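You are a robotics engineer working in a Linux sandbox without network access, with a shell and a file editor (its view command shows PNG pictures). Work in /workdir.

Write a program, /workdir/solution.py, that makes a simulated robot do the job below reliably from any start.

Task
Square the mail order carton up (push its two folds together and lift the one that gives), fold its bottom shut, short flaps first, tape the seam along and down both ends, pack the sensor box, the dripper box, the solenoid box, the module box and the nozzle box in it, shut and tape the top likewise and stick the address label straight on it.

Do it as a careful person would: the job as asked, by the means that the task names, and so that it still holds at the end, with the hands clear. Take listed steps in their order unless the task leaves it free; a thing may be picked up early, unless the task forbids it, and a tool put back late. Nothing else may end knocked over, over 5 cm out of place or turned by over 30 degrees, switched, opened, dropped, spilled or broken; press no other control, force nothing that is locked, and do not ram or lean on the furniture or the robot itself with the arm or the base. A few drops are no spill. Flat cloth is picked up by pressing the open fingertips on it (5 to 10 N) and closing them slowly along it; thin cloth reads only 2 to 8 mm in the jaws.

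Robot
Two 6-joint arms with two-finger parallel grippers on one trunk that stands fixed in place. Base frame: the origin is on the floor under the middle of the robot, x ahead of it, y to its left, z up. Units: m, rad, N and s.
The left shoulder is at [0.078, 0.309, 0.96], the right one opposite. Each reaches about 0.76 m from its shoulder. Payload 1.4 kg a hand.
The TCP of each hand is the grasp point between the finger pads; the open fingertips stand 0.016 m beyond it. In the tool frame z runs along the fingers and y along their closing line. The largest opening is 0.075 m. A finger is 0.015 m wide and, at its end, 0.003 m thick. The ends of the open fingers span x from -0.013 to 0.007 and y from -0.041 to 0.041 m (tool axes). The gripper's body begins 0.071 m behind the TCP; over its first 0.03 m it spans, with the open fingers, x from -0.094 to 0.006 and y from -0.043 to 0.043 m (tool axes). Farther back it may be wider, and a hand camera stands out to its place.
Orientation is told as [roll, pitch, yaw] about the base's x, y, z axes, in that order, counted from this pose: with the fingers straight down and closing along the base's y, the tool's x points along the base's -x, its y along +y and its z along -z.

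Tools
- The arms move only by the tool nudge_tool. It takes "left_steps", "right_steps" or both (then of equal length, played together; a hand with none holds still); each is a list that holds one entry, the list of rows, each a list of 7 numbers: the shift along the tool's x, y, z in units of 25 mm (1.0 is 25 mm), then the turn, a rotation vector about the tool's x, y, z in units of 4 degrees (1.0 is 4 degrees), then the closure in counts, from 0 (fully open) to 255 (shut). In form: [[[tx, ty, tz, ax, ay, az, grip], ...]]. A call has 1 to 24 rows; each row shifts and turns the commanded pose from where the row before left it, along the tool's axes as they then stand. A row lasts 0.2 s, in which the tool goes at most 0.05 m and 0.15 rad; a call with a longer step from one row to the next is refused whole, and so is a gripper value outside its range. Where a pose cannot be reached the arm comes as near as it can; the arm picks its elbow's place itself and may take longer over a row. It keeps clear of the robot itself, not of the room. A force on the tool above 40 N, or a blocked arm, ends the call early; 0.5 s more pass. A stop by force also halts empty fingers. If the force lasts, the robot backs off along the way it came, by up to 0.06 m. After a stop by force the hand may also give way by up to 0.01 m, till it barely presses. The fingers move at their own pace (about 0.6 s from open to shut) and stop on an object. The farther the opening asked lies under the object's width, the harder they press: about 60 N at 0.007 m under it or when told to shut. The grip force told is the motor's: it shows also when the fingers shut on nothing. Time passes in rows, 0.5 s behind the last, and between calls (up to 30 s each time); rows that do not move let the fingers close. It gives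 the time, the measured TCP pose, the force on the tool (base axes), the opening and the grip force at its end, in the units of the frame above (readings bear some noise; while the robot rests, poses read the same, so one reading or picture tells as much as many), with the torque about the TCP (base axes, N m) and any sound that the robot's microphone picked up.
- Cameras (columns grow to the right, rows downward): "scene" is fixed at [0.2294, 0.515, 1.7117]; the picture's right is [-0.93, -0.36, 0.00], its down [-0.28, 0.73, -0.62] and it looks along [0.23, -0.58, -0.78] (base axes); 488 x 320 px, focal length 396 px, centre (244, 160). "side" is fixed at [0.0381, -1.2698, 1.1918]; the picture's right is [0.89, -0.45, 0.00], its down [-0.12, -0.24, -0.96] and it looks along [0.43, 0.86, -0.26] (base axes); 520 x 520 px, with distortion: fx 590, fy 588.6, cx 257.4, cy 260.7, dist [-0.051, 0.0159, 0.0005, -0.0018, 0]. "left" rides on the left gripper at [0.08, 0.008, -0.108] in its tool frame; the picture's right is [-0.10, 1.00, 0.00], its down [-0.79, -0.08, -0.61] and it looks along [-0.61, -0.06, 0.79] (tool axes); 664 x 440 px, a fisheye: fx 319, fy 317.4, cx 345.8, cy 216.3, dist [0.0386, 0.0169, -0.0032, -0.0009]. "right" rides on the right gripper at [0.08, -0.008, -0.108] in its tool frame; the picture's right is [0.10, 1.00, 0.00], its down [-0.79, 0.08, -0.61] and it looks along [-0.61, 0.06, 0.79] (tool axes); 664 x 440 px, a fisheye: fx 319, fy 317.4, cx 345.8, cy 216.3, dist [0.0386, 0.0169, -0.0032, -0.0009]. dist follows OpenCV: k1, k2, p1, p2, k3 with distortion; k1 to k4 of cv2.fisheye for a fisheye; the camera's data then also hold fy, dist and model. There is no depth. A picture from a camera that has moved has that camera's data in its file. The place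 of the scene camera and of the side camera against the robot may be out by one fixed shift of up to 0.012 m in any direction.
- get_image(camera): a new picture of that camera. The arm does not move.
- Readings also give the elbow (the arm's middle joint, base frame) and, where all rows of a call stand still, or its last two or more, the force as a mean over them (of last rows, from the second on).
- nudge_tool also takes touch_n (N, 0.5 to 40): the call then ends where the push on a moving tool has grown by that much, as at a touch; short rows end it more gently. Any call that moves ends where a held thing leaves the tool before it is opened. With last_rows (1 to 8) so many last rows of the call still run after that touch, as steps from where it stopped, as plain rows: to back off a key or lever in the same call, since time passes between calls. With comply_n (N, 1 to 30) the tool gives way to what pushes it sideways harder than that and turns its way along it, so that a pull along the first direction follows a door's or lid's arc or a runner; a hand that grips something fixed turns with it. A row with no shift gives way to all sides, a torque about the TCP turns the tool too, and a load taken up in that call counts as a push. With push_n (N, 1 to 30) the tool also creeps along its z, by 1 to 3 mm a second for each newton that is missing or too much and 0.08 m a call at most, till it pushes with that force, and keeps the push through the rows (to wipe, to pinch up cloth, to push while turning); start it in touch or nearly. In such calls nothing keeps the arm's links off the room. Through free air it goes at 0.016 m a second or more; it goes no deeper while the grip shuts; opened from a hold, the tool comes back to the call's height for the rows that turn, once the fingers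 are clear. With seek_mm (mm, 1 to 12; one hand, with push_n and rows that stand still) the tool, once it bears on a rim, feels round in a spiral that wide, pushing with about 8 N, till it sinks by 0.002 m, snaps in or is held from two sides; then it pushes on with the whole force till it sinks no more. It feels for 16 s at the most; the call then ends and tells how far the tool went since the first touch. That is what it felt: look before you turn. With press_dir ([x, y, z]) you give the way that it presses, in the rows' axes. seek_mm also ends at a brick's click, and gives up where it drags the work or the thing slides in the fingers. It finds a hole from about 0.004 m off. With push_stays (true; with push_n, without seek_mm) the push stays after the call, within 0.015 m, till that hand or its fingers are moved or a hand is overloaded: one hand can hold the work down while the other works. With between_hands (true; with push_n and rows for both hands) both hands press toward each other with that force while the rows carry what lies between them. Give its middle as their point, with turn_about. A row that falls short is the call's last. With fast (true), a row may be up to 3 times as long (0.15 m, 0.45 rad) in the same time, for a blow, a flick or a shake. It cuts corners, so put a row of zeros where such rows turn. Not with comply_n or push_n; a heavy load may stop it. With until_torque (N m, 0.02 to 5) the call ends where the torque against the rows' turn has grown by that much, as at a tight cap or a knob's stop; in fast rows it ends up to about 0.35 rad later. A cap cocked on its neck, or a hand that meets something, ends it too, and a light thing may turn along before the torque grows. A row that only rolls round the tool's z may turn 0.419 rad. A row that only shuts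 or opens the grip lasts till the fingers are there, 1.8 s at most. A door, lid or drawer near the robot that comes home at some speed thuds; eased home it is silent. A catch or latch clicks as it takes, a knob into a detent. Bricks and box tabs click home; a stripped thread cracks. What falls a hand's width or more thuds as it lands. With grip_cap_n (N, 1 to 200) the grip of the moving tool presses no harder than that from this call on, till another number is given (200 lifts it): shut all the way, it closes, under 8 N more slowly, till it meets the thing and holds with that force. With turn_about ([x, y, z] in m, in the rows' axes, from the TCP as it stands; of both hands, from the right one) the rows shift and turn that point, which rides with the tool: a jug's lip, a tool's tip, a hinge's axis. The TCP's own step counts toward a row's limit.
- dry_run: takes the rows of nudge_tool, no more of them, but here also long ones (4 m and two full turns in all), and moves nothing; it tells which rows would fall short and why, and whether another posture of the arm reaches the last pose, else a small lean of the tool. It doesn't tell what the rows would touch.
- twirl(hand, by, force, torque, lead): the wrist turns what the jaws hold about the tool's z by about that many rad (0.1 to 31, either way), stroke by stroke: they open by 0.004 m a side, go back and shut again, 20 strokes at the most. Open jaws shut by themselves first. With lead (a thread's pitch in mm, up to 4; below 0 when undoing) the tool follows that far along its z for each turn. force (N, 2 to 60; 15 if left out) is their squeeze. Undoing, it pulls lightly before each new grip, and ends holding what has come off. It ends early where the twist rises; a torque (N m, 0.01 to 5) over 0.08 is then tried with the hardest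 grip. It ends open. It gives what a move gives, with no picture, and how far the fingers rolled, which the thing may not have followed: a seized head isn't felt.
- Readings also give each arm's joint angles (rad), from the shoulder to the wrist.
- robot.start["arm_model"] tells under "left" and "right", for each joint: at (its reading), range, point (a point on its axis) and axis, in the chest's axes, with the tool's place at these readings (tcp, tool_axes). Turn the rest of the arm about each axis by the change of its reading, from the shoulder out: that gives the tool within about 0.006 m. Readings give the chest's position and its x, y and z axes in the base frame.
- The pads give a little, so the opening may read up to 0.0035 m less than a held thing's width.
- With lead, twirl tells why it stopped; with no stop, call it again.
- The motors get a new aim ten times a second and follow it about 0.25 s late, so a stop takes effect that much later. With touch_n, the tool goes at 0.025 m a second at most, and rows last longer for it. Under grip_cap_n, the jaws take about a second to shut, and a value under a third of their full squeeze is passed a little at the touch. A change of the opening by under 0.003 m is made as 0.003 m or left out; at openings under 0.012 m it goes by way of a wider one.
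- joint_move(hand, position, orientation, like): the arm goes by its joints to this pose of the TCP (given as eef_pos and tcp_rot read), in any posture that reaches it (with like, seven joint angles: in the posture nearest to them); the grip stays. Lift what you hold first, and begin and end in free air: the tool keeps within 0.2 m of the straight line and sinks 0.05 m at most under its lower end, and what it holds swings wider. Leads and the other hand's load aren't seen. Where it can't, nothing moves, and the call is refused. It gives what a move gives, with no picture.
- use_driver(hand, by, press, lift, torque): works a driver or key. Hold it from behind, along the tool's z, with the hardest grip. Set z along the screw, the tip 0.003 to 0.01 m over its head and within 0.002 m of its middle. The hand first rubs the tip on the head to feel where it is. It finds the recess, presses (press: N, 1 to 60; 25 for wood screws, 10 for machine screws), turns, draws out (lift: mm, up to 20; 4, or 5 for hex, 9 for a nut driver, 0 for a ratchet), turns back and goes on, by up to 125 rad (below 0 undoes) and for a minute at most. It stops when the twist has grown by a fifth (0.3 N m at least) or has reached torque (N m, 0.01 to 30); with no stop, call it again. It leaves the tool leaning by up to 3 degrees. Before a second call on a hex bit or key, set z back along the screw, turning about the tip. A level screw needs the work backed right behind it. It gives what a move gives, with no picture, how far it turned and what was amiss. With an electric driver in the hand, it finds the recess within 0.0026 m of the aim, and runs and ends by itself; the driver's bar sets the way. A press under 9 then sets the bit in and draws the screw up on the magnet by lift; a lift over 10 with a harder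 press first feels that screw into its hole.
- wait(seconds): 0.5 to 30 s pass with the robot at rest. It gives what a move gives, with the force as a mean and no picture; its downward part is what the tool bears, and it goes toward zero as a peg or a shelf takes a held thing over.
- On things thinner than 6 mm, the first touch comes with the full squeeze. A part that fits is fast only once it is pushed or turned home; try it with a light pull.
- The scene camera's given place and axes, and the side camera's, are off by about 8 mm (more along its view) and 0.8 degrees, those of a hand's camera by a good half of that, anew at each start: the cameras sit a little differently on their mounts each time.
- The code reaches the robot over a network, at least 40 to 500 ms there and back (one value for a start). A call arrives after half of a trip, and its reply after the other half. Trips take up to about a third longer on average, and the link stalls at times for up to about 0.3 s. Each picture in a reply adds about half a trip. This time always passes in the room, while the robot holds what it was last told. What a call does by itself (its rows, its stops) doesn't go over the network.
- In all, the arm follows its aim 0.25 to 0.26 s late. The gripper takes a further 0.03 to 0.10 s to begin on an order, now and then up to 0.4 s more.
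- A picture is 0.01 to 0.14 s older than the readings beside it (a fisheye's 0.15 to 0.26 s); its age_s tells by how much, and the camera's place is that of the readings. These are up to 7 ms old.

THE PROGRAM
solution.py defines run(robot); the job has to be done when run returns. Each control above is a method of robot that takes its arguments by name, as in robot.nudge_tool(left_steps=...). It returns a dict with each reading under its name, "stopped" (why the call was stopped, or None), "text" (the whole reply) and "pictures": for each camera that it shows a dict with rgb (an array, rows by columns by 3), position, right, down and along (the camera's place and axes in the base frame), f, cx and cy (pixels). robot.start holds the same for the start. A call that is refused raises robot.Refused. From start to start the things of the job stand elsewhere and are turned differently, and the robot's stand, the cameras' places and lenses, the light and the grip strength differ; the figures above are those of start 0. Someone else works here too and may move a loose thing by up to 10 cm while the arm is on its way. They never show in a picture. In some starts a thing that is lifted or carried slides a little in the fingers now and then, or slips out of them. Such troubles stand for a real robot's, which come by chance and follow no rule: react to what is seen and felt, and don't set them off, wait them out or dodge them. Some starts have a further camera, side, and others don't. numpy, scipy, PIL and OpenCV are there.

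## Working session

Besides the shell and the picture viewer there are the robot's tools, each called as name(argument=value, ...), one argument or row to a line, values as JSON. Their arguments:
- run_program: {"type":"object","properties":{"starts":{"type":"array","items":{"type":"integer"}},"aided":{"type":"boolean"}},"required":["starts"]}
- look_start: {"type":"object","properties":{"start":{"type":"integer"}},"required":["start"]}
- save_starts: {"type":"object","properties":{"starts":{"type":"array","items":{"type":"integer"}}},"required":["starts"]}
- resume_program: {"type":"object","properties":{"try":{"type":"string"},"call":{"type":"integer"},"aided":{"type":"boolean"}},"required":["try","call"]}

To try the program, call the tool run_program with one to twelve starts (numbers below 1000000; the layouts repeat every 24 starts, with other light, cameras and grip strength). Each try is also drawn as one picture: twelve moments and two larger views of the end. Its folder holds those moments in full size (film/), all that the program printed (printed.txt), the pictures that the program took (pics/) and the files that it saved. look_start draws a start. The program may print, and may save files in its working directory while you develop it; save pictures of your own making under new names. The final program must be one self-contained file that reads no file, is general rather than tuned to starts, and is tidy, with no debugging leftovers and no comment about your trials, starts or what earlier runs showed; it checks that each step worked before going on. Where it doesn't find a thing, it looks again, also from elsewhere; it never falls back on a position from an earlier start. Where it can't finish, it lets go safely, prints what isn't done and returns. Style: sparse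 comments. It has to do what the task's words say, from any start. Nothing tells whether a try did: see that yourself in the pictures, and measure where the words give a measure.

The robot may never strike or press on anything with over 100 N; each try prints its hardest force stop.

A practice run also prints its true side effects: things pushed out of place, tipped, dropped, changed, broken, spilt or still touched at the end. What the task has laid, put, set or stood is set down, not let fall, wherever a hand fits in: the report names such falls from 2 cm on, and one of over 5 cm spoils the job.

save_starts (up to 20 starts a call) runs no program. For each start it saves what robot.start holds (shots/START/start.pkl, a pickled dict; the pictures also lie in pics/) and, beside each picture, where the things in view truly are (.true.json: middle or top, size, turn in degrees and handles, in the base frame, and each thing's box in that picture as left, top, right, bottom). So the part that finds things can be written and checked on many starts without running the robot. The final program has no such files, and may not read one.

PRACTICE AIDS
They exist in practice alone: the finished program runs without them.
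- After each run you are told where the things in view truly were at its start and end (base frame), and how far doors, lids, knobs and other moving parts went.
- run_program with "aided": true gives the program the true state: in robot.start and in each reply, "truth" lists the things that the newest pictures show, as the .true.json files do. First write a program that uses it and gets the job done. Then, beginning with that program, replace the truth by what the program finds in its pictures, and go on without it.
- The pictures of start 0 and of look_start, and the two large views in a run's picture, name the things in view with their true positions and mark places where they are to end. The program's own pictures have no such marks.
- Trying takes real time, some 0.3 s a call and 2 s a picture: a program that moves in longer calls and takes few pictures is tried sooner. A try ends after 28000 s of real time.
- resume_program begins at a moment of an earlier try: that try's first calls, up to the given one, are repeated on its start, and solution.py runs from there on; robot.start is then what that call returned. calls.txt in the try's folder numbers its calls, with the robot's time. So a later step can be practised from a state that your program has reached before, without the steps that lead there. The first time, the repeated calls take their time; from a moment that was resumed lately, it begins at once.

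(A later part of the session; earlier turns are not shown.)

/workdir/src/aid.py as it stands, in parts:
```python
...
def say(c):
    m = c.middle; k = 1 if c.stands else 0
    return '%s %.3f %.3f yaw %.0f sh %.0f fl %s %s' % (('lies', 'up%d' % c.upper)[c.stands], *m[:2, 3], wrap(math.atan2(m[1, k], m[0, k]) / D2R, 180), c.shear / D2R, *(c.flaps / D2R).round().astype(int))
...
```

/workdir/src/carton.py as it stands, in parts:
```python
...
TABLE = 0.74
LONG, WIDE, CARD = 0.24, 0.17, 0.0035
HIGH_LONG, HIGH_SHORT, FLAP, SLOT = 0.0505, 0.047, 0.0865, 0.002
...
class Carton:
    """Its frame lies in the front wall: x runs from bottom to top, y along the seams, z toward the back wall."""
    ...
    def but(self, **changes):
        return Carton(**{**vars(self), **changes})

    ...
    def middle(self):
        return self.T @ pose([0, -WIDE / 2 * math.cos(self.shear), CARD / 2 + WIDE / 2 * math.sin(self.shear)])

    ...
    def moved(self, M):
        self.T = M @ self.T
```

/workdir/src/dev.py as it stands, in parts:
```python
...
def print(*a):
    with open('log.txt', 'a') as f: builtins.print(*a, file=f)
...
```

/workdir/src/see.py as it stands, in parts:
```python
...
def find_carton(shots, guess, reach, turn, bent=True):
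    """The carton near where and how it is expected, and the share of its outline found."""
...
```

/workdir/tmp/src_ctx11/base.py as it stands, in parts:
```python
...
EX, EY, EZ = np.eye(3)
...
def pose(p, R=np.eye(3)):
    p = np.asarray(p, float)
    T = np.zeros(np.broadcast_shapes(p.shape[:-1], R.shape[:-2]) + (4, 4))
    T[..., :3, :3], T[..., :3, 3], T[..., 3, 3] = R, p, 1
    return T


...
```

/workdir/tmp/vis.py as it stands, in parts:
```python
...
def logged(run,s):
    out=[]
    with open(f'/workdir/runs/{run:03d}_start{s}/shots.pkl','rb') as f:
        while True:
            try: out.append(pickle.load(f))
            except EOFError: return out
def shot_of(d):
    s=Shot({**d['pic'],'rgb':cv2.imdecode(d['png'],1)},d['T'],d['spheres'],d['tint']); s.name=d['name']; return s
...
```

```bash
cd /workdir && cat src/aid.py src/dev.py exp24.py lg.sh tmp/q4.py
```

```text
def truth_carton(seen, guess, G):
    c = guess.but(); got = set()
    for n, t in seen.items():
        w = n.split()
        if w[0] != 'carton' or 'now' not in t: continue
        if w[2] == 'wall': c.shear = (180 - t['now'] if w[1] == 'back' else t['now']) * D2R
        else: c.flaps[int(w[2] == 'top'), WALLS.index(w[1])] = t['now'] * D2R; got.add((int(w[2] == 'top'), WALLS.index(w[1])))
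    idx, P = ([0], [seen['carton']['centre']]) if 'carton' in seen else ([], [])
    for n, t in seen.items():
        w = n.split()
        if w[0] == 'carton' and 'now' in t:
            idx.append(WALLS.index(w[1]) + {'wall': 0, 'bottom': 4, 'top': 8}[w[2]]); P.append(t['centre'])
    if len(idx) < 4: return None
    loc = c.but(T=np.eye(4)).plates()[0][idx, :3, 3]; P = np.array(P)
    R = Rot.align_vectors(P - P.mean(0), loc - loc.mean(0))[0].as_matrix()
    c.T = G @ pose(P.mean(0) - R @ loc.mean(0), R); c.got = got
    return c
def level(c):
    """the true carton, set level on its nearest face; and its tilt"""
    R = c.T[:3, :3]; k = np.argmax(np.abs(R[2])); v = R[:, k] * np.sign(R[2, k]); a = np.cross(v, EZ); tilt = math.asin(norm(a))
    if tilt > 0.15: return c, tilt
    M = pose(c.middle[:3, 3]); d = c.but(T=M @ pose(np.zeros(3), rotv(a)) @ inv(M) @ c.T)
    low = min(P[2, 3] - np.abs(P[2, :3]) @ half for P, half in d.boxes())
    if not d.stands: low = min(P[2, 3] - np.abs(P[2, :3]) @ half for P, half in d.boxes()[:4])
    return d.but(T=pose((TABLE - low) * EZ) @ d.T), tilt
def carton_error(c, t):
    d = (c.middle - t.middle)[:3, 3] * 1e3; a = logr(c.T[:3, :3] @ t.T[:3, :3].T) / D2R
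    return norm(d[:2]), norm(a), (c.shear - t.shear) / D2R, ((c.flaps - t.flaps)[t.upper] / D2R).round().astype(int)
def say(c):
    m = c.middle; k = 1 if c.stands else 0
    return '%s %.3f %.3f yaw %.0f sh %.0f fl %s %s' % (('lies', 'up%d' % c.upper)[c.stands], *m[:2, 3], wrap(math.atan2(m[1, k], m[0, k]) / D2R, 180), c.shear / D2R, *(c.flaps / D2R).round().astype(int))
NAMES = {'gun': 'red tape gun', 'feeder': 'address label', **{n: n + ' box' for n in BOXES}}
class Aided:
    """compares with the true state, and puts it in place of finds that are far off"""
    override = False
    def aid_frame(self):
        t = truth_carton(self.link.truth, self.carton, np.eye(4))
        self.G = self.carton.T @ inv(level(t)[0].T) if t else np.eye(4)
    def aid_step(self, words):
        self.tag = words; save(self, str(self.link.n)); print('[%d %.0fs] == %s' % (self.link.n, self.link.t, words))
    def aid_carton(self, c, share, how):
        if not self.link.aided:
            print('  [%d] %s %.2f %s' % (self.link.n, how, share, say(c))); return c, share
        t = truth_carton(self.link.fresh, self.carton, self.G)
        if t is None or (how == 'see' and t.stands and len({g for g in t.got if g[0] == t.upper}) < 4):
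            self.link.get_image(camera='side' if 'side' in self.link.start['pictures'] else 'scene'); t = truth_carton(self.link.fresh, self.carton, self.G)
        if t is None: print('  no truth'); return c, share
        t, tilt = level(t); e = carton_error(c, t)
        bad = e[0] > 5 or e[1] > 2.5 or abs(e[2]) > 4 or share < 0.65 or (how == 'see' and t.stands and np.abs(e[3]).max() > 8)
        print('  [%d] %s %s%s | share %.2f err %.0f mm %.1f deg sh %.0f %s%s' % (self.link.n, how, say(t), ' TILT %.0f' % (tilt / D2R) * (tilt > 0.04), share, *e, ' BAD' * bool(bad)))
        with open('finds.pkl', 'ab') as f: pickle.dump((self.link.n, how, (t.T, t.shear, t.flaps), (c.T, c.shear, c.flaps), share), f)
        return (t.but(), 1.0) if bad and self.override else (c, share)
    def aid_thing(self, name, T, half, share, old=None):
        t = self.link.fresh.get(NAMES.get(name)) or (old is None and self.link.truth.get(NAMES.get(name)))
        if not t: print('  [%d] %s %.2f %s' % (self.link.n, name, share, T[:2, 3])); return T, half, share
        Q = self.G @ pose(t['centre'], rz((t['yaw'] + 90 * (name == 'feeder')) * D2R))
        if name in BOXES and Q[:3, 0] @ (T if old is None else old)[:3, 0] < 0: Q = Q @ pose(np.zeros(3), rz(math.pi))
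        d, a = apart(T, Q); bad = d > 0.009 or a > 0.12 or share < 0.45
        print('  [%d] %s %s %s | share %.2f err %.0f mm %.0f deg%s%s' % (self.link.n, 'seek' if old is None else 'glance', name, Q[:3, 3], share, d * 1e3, a / D2R, ' BAD' * bool(bad), '' if old is None else ' moved %.0f' % (apart(Q, old)[0] * 1e3)))
        return (Q, self.things[name][1], 1.0) if bad and self.override and old is not None else (T, half, share)
    def aid_note(self, tag, *arms):
        if not self.link.aided: return
        keep, self.tag = self.tag, tag; self.shoot(*arms, 'scene'); self.tag = keep
        t = truth_carton(self.link.fresh, self.carton, self.G); out = say(t) if t and not arms else ''
        for arm in self.arms:
            h = self.link.fresh.get(NAMES.get({'label': 'feeder'}.get(arm.holds, arm.holds)))
            if h: out += ' %s off %s' % (arm.holds, (1e3 * (apply(inv(arm.T), apply(self.G, h['centre'])) - (inv(self.grasp)[:3, 3] if arm.holds != 'label' else 0))).round())
        if tag == 'packed': out = ' '.join('%s %s' % (n[:3], (1e3 * apply(inv(self.slot(n, self.carton)), apply(self.G, h['centre']))).round()) for n in self.packed if (h := self.link.fresh.get(NAMES[n])))
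        print('  [%d] %s %s' % (self.link.n, tag, out))


import pickle, os, time
np.set_printoptions(precision=3, suppress=True, linewidth=200)
import builtins
def print(*a):
    with open('log.txt', 'a') as f: builtins.print(*a, file=f)
class Link:
    def __init__(self, robot, n=0):
        self.robot, self.n, self.start, self.Refused = robot, n, robot.start, robot.Refused
        self.truth, self.fresh, self.t, self.known = {}, {}, 0, set(); self.aided = 'truth' in robot.start
        self.note(robot.start)
    def note(self, r):
        for t in r.get('truth', []) or []:
            self.truth[t['name'].replace('mail order ', '')] = self.fresh[t['name'].replace('mail order ', '')] = t
    def __getattr__(self, name):
        def call(**kw):
            r = getattr(self.robot, name)(**kw)
            self.n += 1; self.last = r; self.t = r.get('time_s', self.t)
            if name == 'get_image': self.note(r)
            else: self.fresh = {}
            for line in r['text'].split('\n'):
                key = ''.join(ch for ch in line if ch.isalpha())[:40]
                if 'heard' in line: print('      [%d] %s' % (self.n, line))
                elif key not in self.known and not line.startswith(('left_', 'right_', 'chest', 'time_s')) and name != 'get_image': self.known.add(key); print('      [%d] TEXT %s' % (self.n, line[:250]))
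            return r
        return call

def save(b, name):
    d = {k: v for k, v in b.__dict__.items() if k not in ('link', 'last_fit')}
    pickle.dump((b.link.n, pack(d), b.link.truth), open('ck_%s.pkl' % name, 'wb'))
def pack(d):
    import io
    class P(pickle.Pickler):
        def reducer_override(self, o):
            if type(o).__name__ in ('Arm', 'Carton', 'View'): return (dict, ([('_cls', type(o).__name__)] + list(o.__dict__.items()),))
            return NotImplemented
    f = io.BytesIO(); P(f).dump(d); return f.getvalue()
def unpack(o, memo):
    if isinstance(o, dict) and '_cls' in o:
        if id(o) not in memo:
            x = memo[id(o)] = object.__new__(globals()[o['_cls']]); x.__dict__.update({k: unpack(v, memo) for k, v in o.items() if k != '_cls'})
        return memo[id(o)]
    if isinstance(o, dict): return {k: unpack(v, memo) for k, v in o.items()}
    if isinstance(o, (list, tuple)): return type(o)(unpack(v, memo) for v in o)
    return o
def upgrade(b):
    taped = b.__dict__.pop('taped', None); fresh = Job(type('L', (), {'start': pickle.load(open('/workdir/shots/0/start.pkl', 'rb'))}))
    if taped is not None and b.carton: b.carton = Carton(b.carton.T, b.carton.shear, b.carton.flaps, taped)
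    for k, v in vars(fresh).items(): b.__dict__.setdefault(k, v)
    for a, f in zip(b.arms, fresh.arms):
        for k, v in vars(f).items(): a.__dict__.setdefault(k, v)
def load(robot, run, start, name):
    n, d, truth = pickle.load(open('/workdir/runs/%03d_start%d/ck_%s.pkl' % (run, start, name), 'rb'))
    b = Job.__new__(Job); b.__dict__.update(unpack(pickle.loads(d), {}))
    upgrade(b); b.link = Link(robot, n); b.link.truth = {**truth, **b.link.truth}
    return b
def guarded(b):
    import traceback
    try: b.work()
    except Exception: print(traceback.format_exc())
    print('END t %.0f cpu %.0f taped %d packed %d gun %d label %d' % (b.link.t, time.process_time(), b.taped, len(b.packed), b.gun_home, b.labelled))
def pics(b,tag,cams=('side',)):
    for c in cams:
        r=b.link.get_image(camera=c); cv2.imwrite('%s_%s.png'%(tag,c),r['pictures'][c]['rgb'][...,::-1])
def errs(b):
    for a in b.arms:
        if a.hand[0] in getattr(b, 'shown', 'lr'): print('     ', a.hand[0], 'err mm', ((a.T - a.goal)[:3, 3] * 1e3).round(0), 'deg', (logr(a.T[:3, :3] @ a.goal[:3, :3].T) / D2R).round(0), 'F', a.force, 'gap', a.gap)
def felt(a):
    pts, axes, T = chain(a.hand, a.q)
    J = np.cross(axes, apply(T, a.point) - pts)
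    tau = STIFF * (a.q_cmd - a.leads[a.way, np.arange(6)] - a.q) - (weight_torques(a.hand, a.q, a.load) - weight_torques(a.hand, a.q)) * -1
    w = np.array([1, .5, .6, 3, 4, 4.])
    return np.linalg.lstsq(J * w[:, None], tau * w, rcond=None)[0]
def peek(b,arm,target,eye_dir,dist,tag):
    """points the hand's camera at a target from a direction"""
    d=unit(eye_dir); roll,j1,j2=grid(np.arange(-180,180,15)*D2R,(-0.3,0,0.3),(-0.5,-0.25,0))
    up=np.array([-d[1],d[0],0.]); C=pose(np.array(target)+d*dist,frame(-d,x=up)@rz(roll)@ry(j1)@rx(j2))
    T=C@inv(arm.mount); k=b.choose(arm,T[:,None],b.everything(),cost=abs(j1)+abs(j2))
    b.reach(arm,T[k]); r=b.link.get_image(camera=arm.hand); cv2.imwrite(tag+'.png',r['pictures'][arm.hand]['rgb'][...,::-1])

def record(b,shot,pic,spheres,reply):
    p={k:v for k,v in pic.items() if k!='rgb'}; c=b.carton
    d=dict(n=b.link.n,t=b.link.t,name=shot.name,pic=p,png=cv2.imencode('.png',pic['rgb'])[1],T=shot.T,spheres=spheres,tint=shot.tint,truth=reply.get('truth'),
           tag=getattr(b,'tag',''),carton=c and (c.T,c.shear,c.flaps.copy()),states={a.hand:a.state() for a in b.arms},goals={a.hand:a.goal for a in b.arms},tools={a.hand:a.T for a in b.arms},things=dict(b.things),holds=[a.holds for a in b.arms],grasp=getattr(b,'grasp',None),gaps=[a.gap for a in b.arms])
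    with open('shots.pkl','ab') as f: pickle.dump(d,f)

def aim_of(arm, reply):
    pts, axes, T = chain(arm.hand, arm.q)
    tau = (np.cross(axes, T[:3, 3] - pts) * reply[arm.hand + '_contact_force']).sum(-1) + axes @ reply[arm.hand + '_moment']
    return arm.q - tau / STIFF
def resume(robot, options):
    """loads the checkpoint whose joint readings fit"""
    def off(o):
        b = load(robot, *o); return sum(norm(a.q - joints_of(a.hand, robot.start[a.hand + '_joint angles'])) for a in b.arms)
    return load(robot, *min(options, key=off))

def run(robot):
    guarded(Job(Link(robot)))
#!/bin/bash
# lg.sh run start from to : condensed log
grep -v "TEXT\|      lift\|roll \|heard\| seek \|^ramp\|^wall\|^hold\|^took\|   to \[" /workdir/runs/$1_start$2/log.txt | awk -v a=${3:-0} -v b=${4:-99999} '{if (match($0,/\[[0-9]+( [0-9]+s)?\]/)) {n=substr($0,RSTART+1)+0; if (index($0,"[")<=8) cur=n} if (cur>=a && cur<=b) print}' | sed 's/ fl \[0 0 0 0\] \[0 0 0 0\]//; s/ \[0 0 0 0\]$//; s/ share//; s/  */ /g; s/99999[0-9]*//g; s/00000[0-9]*//g' | cut -c1-170
import sys; sys.path.insert(0,'/workdir/tmp')
from vis import *
from builtins import print
for s,n in ((20,514),(19,623)):
    L=[d for d in logged(66,s) if n-2<=d['n']<=n]; shots=[shot_of(d) for d in L]; g=Carton(*L[-1]['carton']); print(say(g),[d['name'] for d in L])
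    halves=g.plates()[1]; M=pose(g.middle[:3,3]); points=face_points(inv(M)@g.plates()[0],halves,240)
    x,score=scan(shots,points,ON_CARD,lambda X:M@planar(X),[*area((0,0),0.05,0.024),around(0,0.28,0.14)])[0]; print('scan',x,score)
    c=altered(g,np.r_[x,0]); r=fit(shots,lambda x:altered(c,x).plates()[0],halves,[0.015,0.015,0.1,0.04],CARD_COLOURS,(0.016,0.008)); print('fit',r[0],r[2]); c=altered(c,r[0])
    angles=np.arange(-21,142,3)*D2R
    for w in range(4): e=flap_evidence(shots,c,w,angles); print(w,angles[e.argmax()]/D2R,e.max().round(2),e[7].round(2))
    c,sh=find_carton(shots,g,0.05,0.28); print(say(c),sh)
    for cc in (g,g.but(taped=1)):
        r=fit(shots,lambda x:altered(cc,x).plates()[0],halves,[0.015,0.015,0.1,0.04],CARD_COLOURS,(0.016,0.008,0.005)); print('G',r[0],r[2],[round(fit([q],lambda x:altered(cc,r[0]+x).plates()[0],halves,[1e-4]*4,CARD_COLOURS,(0.005,))[2],2) for q in shots])
```

```bash
cd /workdir && cat tmp/vis.py tmp/sv.py; ./lg.sh 066 20 480 540; K=1 C=3 H=330 python3 tmp/sv.py 66 20:512-514
```

```text
import sys; sys.path.insert(0,'/workdir/tmp')
from col import *
PAL=np.array([(90,130,190),(128,128,128),(190,140,80),(255,120,0),(255,0,0),(0,0,255),(0,160,0),(0,220,220),(255,255,0),(160,0,200),(255,255,255),(30,30,30),(255,0,255)],np.uint8)
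def start_shots(s,cams=('scene','side','left','right')):
    st=pickle.load(open(f'shots/{s}/start.pkl','rb')); arms=[Arm(h) for h in SIDE]
    for a in arms: a.read(st)
    B=[a.body(a.q) for a in arms]; sph=(np.vstack([b[0] for b in B]),np.concatenate([b[1] for b in B]))
    return {c:Shot(st['pictures'][c],View(st['pictures'][c]).T,sph) for c in cams}
def draw(shot,boxes,z=1,im=None,col=(0,255,0)):
    im=cv2.resize(shot.rgb,None,fx=z,fy=z,interpolation=cv2.INTER_CUBIC) if im is None else im
    poses=np.array([b[0] for b in boxes]); halves=np.array([b[1] for b in boxes]); idx,pts,dirs=edge_samples(halves,0.008)
    uv,n,far,seen=in_view(shot,place(poses,idx,pts),place(poses,idx,pts+0.002*dirs),poses,halves)
    for u in uv[seen]: im[int((u[1]+.5)*z),int((u[0]+.5)*z)]=col; im[int((u[1]+.5)*z)-1:int((u[1]+.5)*z)+1,int((u[0]+.5)*z)]=col
    return im
def sheet(ims,cols,name,h=None):
    h=h or ims[0].shape[0]; ims=[cv2.resize(i,(int(i.shape[1]*h/i.shape[0]),h),interpolation=cv2.INTER_AREA) if i.shape[0]!=h else i for i in ims]
    rows=[np.hstack(ims[i:i+cols]) for i in range(0,len(ims),cols)]; W=max(r.shape[1] for r in rows)
    cv2.imwrite(name,np.vstack([np.pad(r,((0,0),(0,W-r.shape[1]),(0,0))) for r in rows])[...,::-1])
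def logged(run,s):
    out=[]
    with open(f'/workdir/runs/{run:03d}_start{s}/shots.pkl','rb') as f:
        while True:
            try: out.append(pickle.load(f))
            except EOFError: return out
def shot_of(d):
    s=Shot({**d['pic'],'rgb':cv2.imdecode(d['png'],1)},d['T'],d['spheres'],d['tint']); s.name=d['name']; return s
def ck(run,s,name):
    n,d,truth=pickle.load(open(f'/workdir/runs/{run:03d}_start{s}/ck_{name}.pkl','rb')); b=Job.__new__(Job); b.__dict__.update(unpack(pickle.loads(d),{})); upgrade(b); return b
def yaw_of(T): return math.atan2(T[1,0],T[0,0])/D2R
# sv.py run start n... : pictures and their classes
import sys; sys.path.insert(0,'/workdir/tmp')
from vis import *
from builtins import print
ims=[]; run=int(sys.argv[1])
for spec in sys.argv[2:]:
    s,ns=spec.split(':'); L=logged(run,int(s)); lo,hi=(list(map(int,ns.split('-')))*2)[:2] if '-' in ns else (int(ns),)*2
    for d in L:
        if lo<=d['n']<=hi:
            sh=shot_of(d); im=draw(sh,Carton(*d['carton']).boxes()) if d['carton'] else sh.rgb.copy(); cv2.putText(im,'%s:%d'%(s,d['n']),(4,22),0,0.8,(255,255,0),2); ims+=[im]+[PAL[sh.kind]]*('K' in os.environ)
sheet(ims,int(os.environ.get('C',3)),'tmp/o.png',int(os.environ.get('H',290)))
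 [484] confirm up0 0.488 -0.100 yaw 1 sh 88 fl [90 90 90 90] [0 0 1 0] | 0.80 err 0 mm 0.1 deg sh -0 [-12 21 11 18]
 [498] see lies 0.483 -0.308 yaw 88 sh 88 fl [ 79 111 90 90] [1 0 1 0] | 0.85 err 1 mm 0.0 deg sh 1 [ 0 0 11 18]
[498 883s] == stand the carton on its bottom
 [502] confirm lies 0.483 -0.308 yaw 88 sh 88 fl [ 79 111 90 90] [1 0 1 0] | 0.76 err 0 mm 0.1 deg sh 1 [ 0 0 11 18]
 [514] see up1 0.420 -0.031 yaw -42 sh 88 fl [ 79 111 101 90] [1 0 0 0] | 0.28 err 6 mm 5.2 deg sh 2 [107 99 100 105] BAD
[514 916s] == slide the carton round
 tight sliding the carton left 0.46 0.09
 [519] confirm up1 0.420 -0.031 yaw -42 sh 88 fl [ 90 111 90 90] [1 0 0 0] | 0.64 err 3 mm 180.0 deg sh 4 [-1 0 0 0] BAD
 [533] see up1 0.450 -0.098 yaw 0 sh 88 fl [ 90 111 91 90] [2 0 1 0] | 0.70 err 1 mm 180.0 deg sh 5 [-2 0 -1 0] BAD
[533 959s] == tip the carton over
 [538] confirm up1 0.450 -0.098 yaw 0 sh 88 fl [90 90 90 90] [2 0 1 0] | 0.79 err 0 mm 180.0 deg sh 4 [-2 0 -1 0] BAD
```

View /workdir/tmp/o.png

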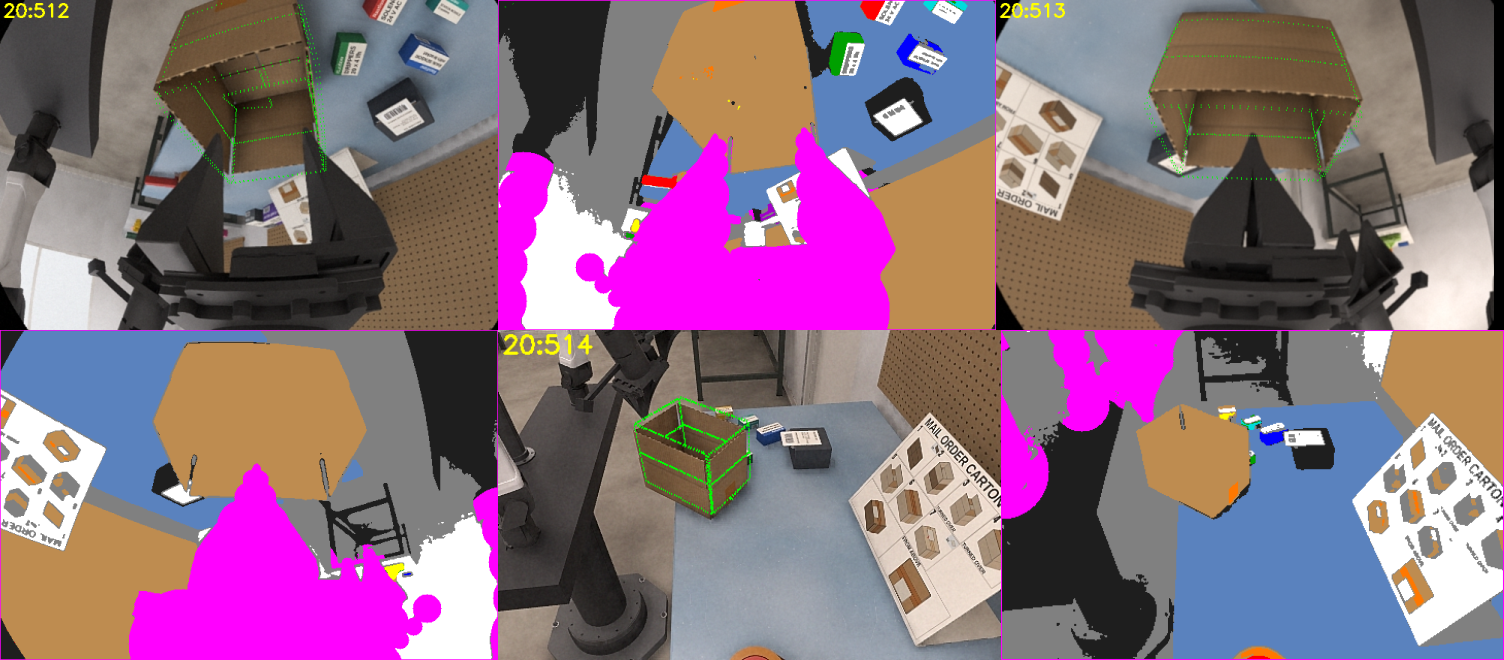

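```bash
cd /workdir && cat > tmp/q5.py <<'E'
import sys; sys.path.insert(0,'/workdir/tmp')
from vis import *
from builtins import print
for s,n in ((20,514),(19,623)):
    L=[d for d in logged(66,s) if n-2<=d['n']<=n]; shots=[shot_of(d) for d in L]; g=Carton(*L[-1]['carton']); print(say(g), g.middle[2,3]-TABLE-HIGH_LONG-CARD/2)
    g=g.but(taped=1); g.moved(pose(-(g.middle[2,3]-TABLE-HIGH_LONG-CARD/2)*EZ))
    c,sh=find_carton(shots,g,0.05,0.28); print(say(c),sh)
E
python3 tmp/q5.py; ./lg.sh 066 23 380 700 | head -70
```

```text
up1 0.425 -0.030 yaw -42 sh 89 fl [ 79 111 101 108] [0 0 0 0] 0.016955851186149853
up1 0.418 -0.033 yaw -42 sh 88 fl [90 90 90 90] [0 1 1 0] 0.9122807017543859
up1 0.425 -0.030 yaw -42 sh 90 fl [102 108  76 138] [0 0 0 0] 0.02134518491935801
up1 0.415 -0.025 yaw -41 sh 89 fl [90 90 90 90] [0 1 0 0] 0.9037267080745341
 [385] held up0 0.460 -0.144 yaw -36 sh 88 fl [90 90 90 90] [0 0 1 0]
 [391] see up0 0.461 -0.144 yaw -36 sh 88 fl [53 90 53 89] [0 0 0 0] | 0.91 err 1 mm 0.2 deg sh 0 [ 1 1 1 -1]
[391 695s] == tape the bottom
 [398] glance gun [ 0.382 -0.699 0.769] | 0.92 err 2 mm 0 deg moved 2
gun gap 0.0217
 [404] gun held gun off [-0. -1. -0.]
 [407] see up0 0.461 -0.144 yaw -36 sh 88 fl [53 90 53 89] [0 0 0 0] | 0.92 err 1 mm 0.1 deg sh 0 [0 2 0 0]
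 [413] confirm up0 0.461 -0.144 yaw -36 sh 88 fl [53 90 53 89] [0 0 0 0] | 0.86 err 1 mm 0.0 deg sh 1 [1 2 0 1]
 [426] mid tape up0 0.460 -0.145 yaw -36 sh 88 fl [90 90 90 90] [0 0 0 0] gun off [1. 0. 1.]
 [463] see up0 0.462 -0.143 yaw -36 sh 88 fl [90 90 90 90] [0 0 0 0] | 0.85 err 1 mm 0.1 deg sh 0 [-18 3 1 45] BAD
 astray 464 left [0.019 0.05 ] [ 0. -0.011 -0.031 -0.01 0.015 -0.015] [1.4 1. 2.5]
tape contrasts [0.16 0.54 0.58 0.53]
[470 859s] == slide the carton round
 astray 470 left [0.021 0.056] [-0.002 0.018 0.032 0.004 0.003 -0.003] [ 0.2 0.5 -3.3]
 [477] confirm up0 0.462 -0.143 yaw -36 sh 88 fl [90 90 90 90] [0 0 2 0] | 0.80 err 2 mm 0.4 deg sh -1 [-18 3 0 45]
 astray 480 left [0.021 0.036] [-0.003 0.013 0.04 -0.011 0.001 0.008] [ 3.1 -1.6 -1.8]
 [492] see up0 0.476 -0.099 yaw 2 sh 88 fl [90 90 90 90] [0 0 0 0] | 0.66 err 1 mm 0.5 deg sh -0 [-24 -4 28 48] BAD
[492 898s] == tip the carton over
 [498] confirm up0 0.476 -0.099 yaw 2 sh 88 fl [90 90 90 90] [0 0 1 0] | 0.58 err 2 mm 0.2 deg sh 0 [-24 -3 28 48] BAD
 [512] see lies 0.486 -0.302 yaw -89 sh 88 fl [90 90 90 90] [0 0 1 0] | 0.83 err 1 mm 0.2 deg sh 0 [ 0 0 -1 0]
[512 940s] == stand the carton on its bottom
 [516] confirm lies 0.486 -0.302 yaw -89 sh 88 fl [ 67 86 90 138] [1 0 1 0] | 0.76 err 1 mm 1.0 deg sh 0 [ 0 0 28 0]
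 [528] see up1 0.412 -0.029 yaw -40 sh 88 fl [ 67 86 119 90] [1 0 0 0] | 0.18 err 1 mm 0.4 deg sh 0 [137 123 119 141] BAD
[528 969s] == slide the carton round
 [533] confirm up1 0.412 -0.029 yaw -40 sh 88 fl [ 90 96 90 132] [1 0 0 0] | 0.69 err 1 mm 180.0 deg sh 5 [-1 0 0 0] BAD
 [545] see up1 0.453 -0.098 yaw -0 sh 88 fl [90 96 92 90] [1 0 2 0] | 0.74 err 2 mm 180.0 deg sh 5 [-1 0 -2 0] BAD
[545 1008s] == tip the carton over
 [551] confirm up1 0.453 -0.098 yaw -0 sh 88 fl [90 90 90 90] [1 0 2 0] | 0.69 err 3 mm 180.0 deg sh 6 [-1 0 -2 0] BAD
 [565] see lies 0.453 -0.252 yaw -88 sh 88 fl [90 86 90 90] [1 0 1 0] | 0.73 err 86 mm 180.0 deg sh 5 [-1 0 -1 0] BAD
[565 1050s] == stand the carton on its bottom
 [570] confirm lies 0.453 -0.252 yaw -88 sh 88 fl [90 90 90 90] [1 0 0 0] | 0.71 err 84 mm 180.0 deg sh 5 [-1 0 0 0] BAD
 [582] see lies 0.454 -0.295 yaw -87 sh 88 fl [90 90 90 90] [1 0 0 0] | 0.00 err 210 mm 93.2 deg sh 5 [128 141 0 141] BAD
 [587] see lies 0.454 -0.295 yaw -87 sh 88 fl [90 90 90 90] [1 0 0 0] | 0.01 err 208 mm 99.7 deg sh 5 [119 138 135 132] BAD
 [592] see lies 0.454 -0.295 yaw -87 sh 88 fl [90 90 90 90] [1 0 0 0] | 0.00 err 178 mm 108.5 deg sh 5 [134 141 141 132] BAD
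[592 1119s] == stand the carton on its bottom
 tight standing the carton up left -24.06 -3.01
Couldn't stand the carton on its bottom: the left arm has no posture for standing the carton up
[592 1119s] == look things over
 [597] see lies 0.454 -0.295 yaw -87 sh 88 fl [90 90 90 90] [1 0 0 0] | 0.84 err 1 mm 180.0 deg sh 0 [-1 0 0 0] BAD
[598 1138s] == stand the carton on its bottom
 tight standing the carton up left -23.98 -3.0
Couldn't stand the carton on its bottom: the left arm has no posture for standing the carton up
[598 1138s] == look things over
 [603] see lies 0.454 -0.295 yaw -87 sh 88 fl [90 90 90 90] [1 0 0 0] | 0.90 err 1 mm 180.0 deg sh -0 [-1 0 0 0] BAD
[604 1141s] == stand the carton on its bottom
 tight standing the carton up left -23.96 -2.99
Couldn't stand the carton on its bottom: the left arm has no posture for standing the carton up
[604 1141s] == look things over
 [609] see lies 0.454 -0.295 yaw -87 sh 88 fl [90 90 90 90] [1 0 0 0] | 0.89 err 2 mm 180.0 deg sh -1 [-1 0 0 0] BAD
[610 1145s] == stand the carton on its bottom
 tight standing the carton up left -24.0 -3.0
Couldn't stand the carton on its bottom: the left arm has no posture for standing the carton up
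[610 1145s] == look things over
 [615] see lies 0.454 -0.295 yaw -87 sh 88 fl [90 90 90 90] [1 0 0 0] | 0.88 err 2 mm 180.0 deg sh -1 [-1 0 0 0] BAD
[616 1149s] == stand the carton on its bottom
 tight standing the carton up left -24.02 -3.0
Couldn't stand the carton on its bottom: the left arm has no posture for standing the carton up
[616 1149s] == look things over
 [621] see lies 0.454 -0.295 yaw -87 sh 88 fl [90 90 90 90] [1 0 0 0] | 0.89 err 1 mm 180.0 deg sh -1 [-1 0 0 0] BAD
[622 1153s] == stand the carton on its bottom
 tight standing the carton up left -24.02 -3.0
Couldn't stand the carton on its bottom: the left arm has no posture for standing the carton up
[622 1153s] == look things over
 [627] see lies 0.454 -0.295 yaw -87 sh 88 fl [90 90 90 90] [1 0 0 0] | 0.88 err 1 mm 180.0 deg sh -1 [-1 0 0 0] BAD
[628 1156s] == stand the carton on its bottom
 tight standing the carton up left -24.0 -3.0
Couldn't stand the carton on its bottom: the left arm has no posture for standing the carton up
[628 1156s] == look things over
 [633] see lies 0.454 -0.295 yaw -87 sh 88 fl [90 90 90 90] [1 0 0 0] | 0.87 err 1 mm 180.0 deg sh -1 [-1 0 0 0] BAD
[634 1160s] == stand the carton on its bottom
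```

```bash
cd /workdir && for s in 12 14 15 16 17 18 19 20 21 22 23; do echo "--- $s"; grep -h "^pin\|^ramp\|Couldn't square\|stopped" runs/066_start$s/log.txt | head -14 | cut -c1-150; done; grep -A40 -m1 "square the carton" runs/066_start22/log.txt | grep -v TEXT | cut -c1-170
```

```text
--- 12
ramp [67. 45. 55. 75.]
pin 0.0021 0.0038 0.006 [-127.  -24.    4.]
ramp [38.353 41.206 38.353 40.073 47.905 50.642]
--- 14
ramp [79. 55. 35. 45.]
pin 0.0025 0.0024 0.006 [-127.  -25.    3.]
ramp [50. 70. 60. 75.]
pin 0.0027 0.0023 0.006 [-126.  -27.    3.]
      [277] TEXT stopped in row 1 (left hand): the held thing left the tool; the commanded pose is now the measured one
ramp [38.791 38.353 38.791 41.656 50.642 48.208]
--- 15
ramp [56. 70. 55. 75.]
pin 0.0013 0.0045 0.006 [-126.  -24.    4.]
ramp [38.791 38.353 38.791 41.656 45.876 48.607]
--- 16
ramp [56. 65. 55. 60.]
pin 0.0015 0.0019 0.006 [-127.  -26.    2.]
--- 17
ramp [63. 50. 55. 45.]
pin 0.0013 0.0029 0.006 [-126.  -27.    2.]
ramp [68. 50. 50. 45.]
pin 0.0016 0.0027 0.006 [-126.  -26.    3.]
ramp [38.353 41.206 38.353 40.073 47.905 50.642]
--- 18
ramp [77. 50. 40. 45.]
pin 0.0014 0.0048 0.006 [-126.  -27.    4.]
ramp [75. 40. 50. 30.]
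pin 0.0029 0.0014 0.006 [-128.  -25.    3.]
Couldn't square the carton up: the left fingertips have missed the lower layer
ramp [75. 55. 40. 45.]
pin 0.0012 0.0036 0.0075 [-126.  -26.    3.]
ramp [79. 35. 50. 30.]
      [328] TEXT stopped in row 7 (left hand): the force on the tool passed its limit at 40 N (the readings are from after the stop); the commanded po
stopped: stopped in row 7 (left hand): the force on the tool passed its limit at 40 N (the readings are from after the stop); the commanded pose is no
Couldn't square the carton up: a move was stopped
ramp [79. 35. 50. 30.]
stopped: stopped in row 7 (left hand): the force on the tool passed its limit at 40 N (the readings are from after the stop); the commanded pose is no
Couldn't square the carton up: a move was stopped
--- 19
ramp [68. 50. 50. 45.]
pin 0.0016 0.0032 0.006 [-127.  -27.    3.]
ramp [67. 45. 55. 45.]
pin 0.0031 0.0007 0.006 [-128.  -25.    2.]
Couldn't square the carton up: the left fingertips have missed the lower layer
ramp [67. 45. 55. 45.]
      [283] TEXT stopped in row 5 (left hand): the force on the tool passed its limit at 40 N (the readings are from after the stop); the commanded po
stopped: stopped in row 5 (left hand): the force on the tool passed its limit at 40 N (the readings are from after the stop); the commanded pose is no
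Couldn't square the carton up: a move was stopped
ramp [67. 45. 55. 45.]
pin 0.0011 0.0039 0.0075 [-129.  -28.    3.]
ramp [38.353 41.206 38.353 40.073 47.905 50.642]
ramp [38.353 41.206 38.353 40.073 47.905 50.642]
--- 20
ramp [82. 40. 40. 30.]
pin 0.0011 0.0049 0.006 [-126.  -27.    4.]
ramp [78. 40. 45. 30.]
pin 0.0022 0.0031 0.006 [-124.  -28.    4.]
ramp [38.791 38.353 38.791 41.656 50.642 48.208]
ramp [38.791 38.353 38.791 41.656 50.642 48.208]
--- 21
ramp [78. 40. 45. 30.]
pin 0.0009 0.0076 0.006 [-127.  -28.    7.]
Couldn't square the carton up: the left fingertips have missed the lower layer
ramp [78. 40. 45. 30.]
pin 0.0004 0.0038 0.0045000000000000005 [-129.  -29.    3.]
--- 22
ramp [68. 50. 50. 45.]
pin 0.0023 -0.0001 0.006 [-131.  -24.    1.]
Couldn't square the carton up: the left fingertips have missed the lower layer
ramp [68. 50. 50. 45.]
pin 0.0021 0.0071 0.0075 [-127.  -28.    7.]
      [232] TEXT stopped in row 3 (left hand): the force on the tool passed its limit at 40 N (the readings are from after the stop); the commanded po
stopped: stopped in row 3 (left hand): the force on the tool passed its limit at 40 N (the readings are from after the stop); the commanded pose is no
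Couldn't square the carton up: a move was stopped
ramp [63. 50. 55. 45.]
stopped: stopped in row 4 (left hand): the force on the tool passed its limit at 40 N (the readings are from after the stop); the commanded pose is no
Couldn't square the carton up: a move was stopped
ramp [79. 35. 50. 30.]
pin 0.002 0.0029 0.0075 [-130.  -29.    3.]
Couldn't square the carton up: the fold doesn't give
--- 23
ramp [58. 60. 55. 60.]
pin 0.0007 0.0034 0.006 [-127.  -23.    2.]
ramp [38.353 41.206 38.353 40.073 43.576 48.924]
ramp [38.274 37.969 38.274 39.556 46.957 47.905]
[197 319s] == square the carton up
ramp [68. 50. 50. 45.]
  [202] confirm lies 0.549 -0.323 yaw -13 sh 2 fl [0 0 0 0] [0 0 0 0] | share 0.97 err 2 mm 0.2 deg sh 0 [0 0 0 0]
pin 0.0023 -0.0001 0.006 [-131.  -24.    1.]
Couldn't square the carton up: the left fingertips have missed the lower layer
[210 341s] == look things over
  [217] see lies 0.556 -0.325 yaw -15 sh 2 fl [0 0 0 0] [0 0 0 0] | share 0.95 err 1 mm 0.0 deg sh 0 [0 0 0 0]
[218 352s] == square the carton up
ramp [68. 50. 50. 45.]
  [223] confirm lies 0.556 -0.325 yaw -16 sh 2 fl [0 0 0 0] [0 0 0 0] | share 0.97 err 0 mm 0.0 deg sh 0 [0 0 0 0]
pin 0.0021 0.0071 0.0075 [-127.  -28.    7.]
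stopped: stopped in row 3 (left hand): the force on the tool passed its limit at 40 N (the readings are from after the stop); the commanded pose is now the measured one [
Couldn't square the carton up: a move was stopped
[234 376s] == look things over
  [241] see lies 0.568 -0.328 yaw -19 sh 2 fl [0 0 0 0] [0 0 0 0] | share 0.96 err 2 mm 0.0 deg sh 0 [0 0 0 0]
[242 386s] == square the carton up
ramp [63. 50. 55. 45.]
  [248] confirm lies 0.568 -0.328 yaw -19 sh 2 fl [0 0 0 0] [0 0 0 0] | share 0.97 err 2 mm 0.1 deg sh 0 [0 0 0 0]
stopped: stopped in row 4 (left hand): the force on the tool passed its limit at 40 N (the readings are from after the stop); the commanded pose is now the measured one [
Couldn't square the carton up: a move was stopped
[258 413s] == look things over
  [265] see lies 0.576 -0.332 yaw -21 sh 2 fl [0 0 0 0] [0 0 0 0] | share 0.96 err 1 mm 0.0 deg sh 0 [0 0 0 0]
[266 427s] == push the flat carton into reach
flat [ 0.606 -0.253] 0.0 0.04 16.0
  [272] confirm lies 0.576 -0.332 yaw -20 sh 2 fl [0 0 0 0] [0 0 0 0] | share 0.96 err 1 mm 0.1 deg sh 0 [0 0 0 0]
  [283] see lies 0.599 -0.353 yaw -12 sh 2 fl [0 0 0 0] [0 0 0 0] | share 0.93 err 1 mm 0.1 deg sh 0 [0 0 0 0]
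[283 460s] == push the flat carton into reach
flat [ 0.617 -0.271] 0.0 0.02 8.0
  [288] confirm lies 0.599 -0.353 yaw -12 sh 2 fl [0 0 0 0] [0 0 0 0] | share 0.77 err 1 mm 0.2 deg sh 0 [0 0 0 0]
  [299] see lies 0.614 -0.364 yaw -8 sh 2 fl [0 0 0 0] [0 0 0 0] | share 0.78 err 2 mm 0.0 deg sh 0 [0 0 0 0]
[299 492s] == push the flat carton into reach
flat [ 0.627 -0.28 ] 0.0 0.01 4.0
  [304] confirm lies 0.614 -0.364 yaw -8 sh 2 fl [0 0 0 0] [0 0 0 0] | share 0.79 err 1 mm 0.1 deg sh 0 [0 0 0 0]
  [316] see lies 0.622 -0.368 yaw -6 sh 2 fl [0 0 0 0] [0 0 0 0] | share 0.92 err 1 mm 0.1 deg sh 0 [0 0 0 0]
[316 523s] == square the carton up
   tight holding the lower layer left 0.05 0.03
   tight lifting the fold right -0.13 -0.03
ramp [79. 35. 50. 30.]
  [321] confirm lies 0.622 -0.368 yaw -6 sh 2 fl [0 0 0 0] [0 0 0 0] | share 0.96 err 1 mm 0.1 deg sh 0 [0 0 0 0]
```

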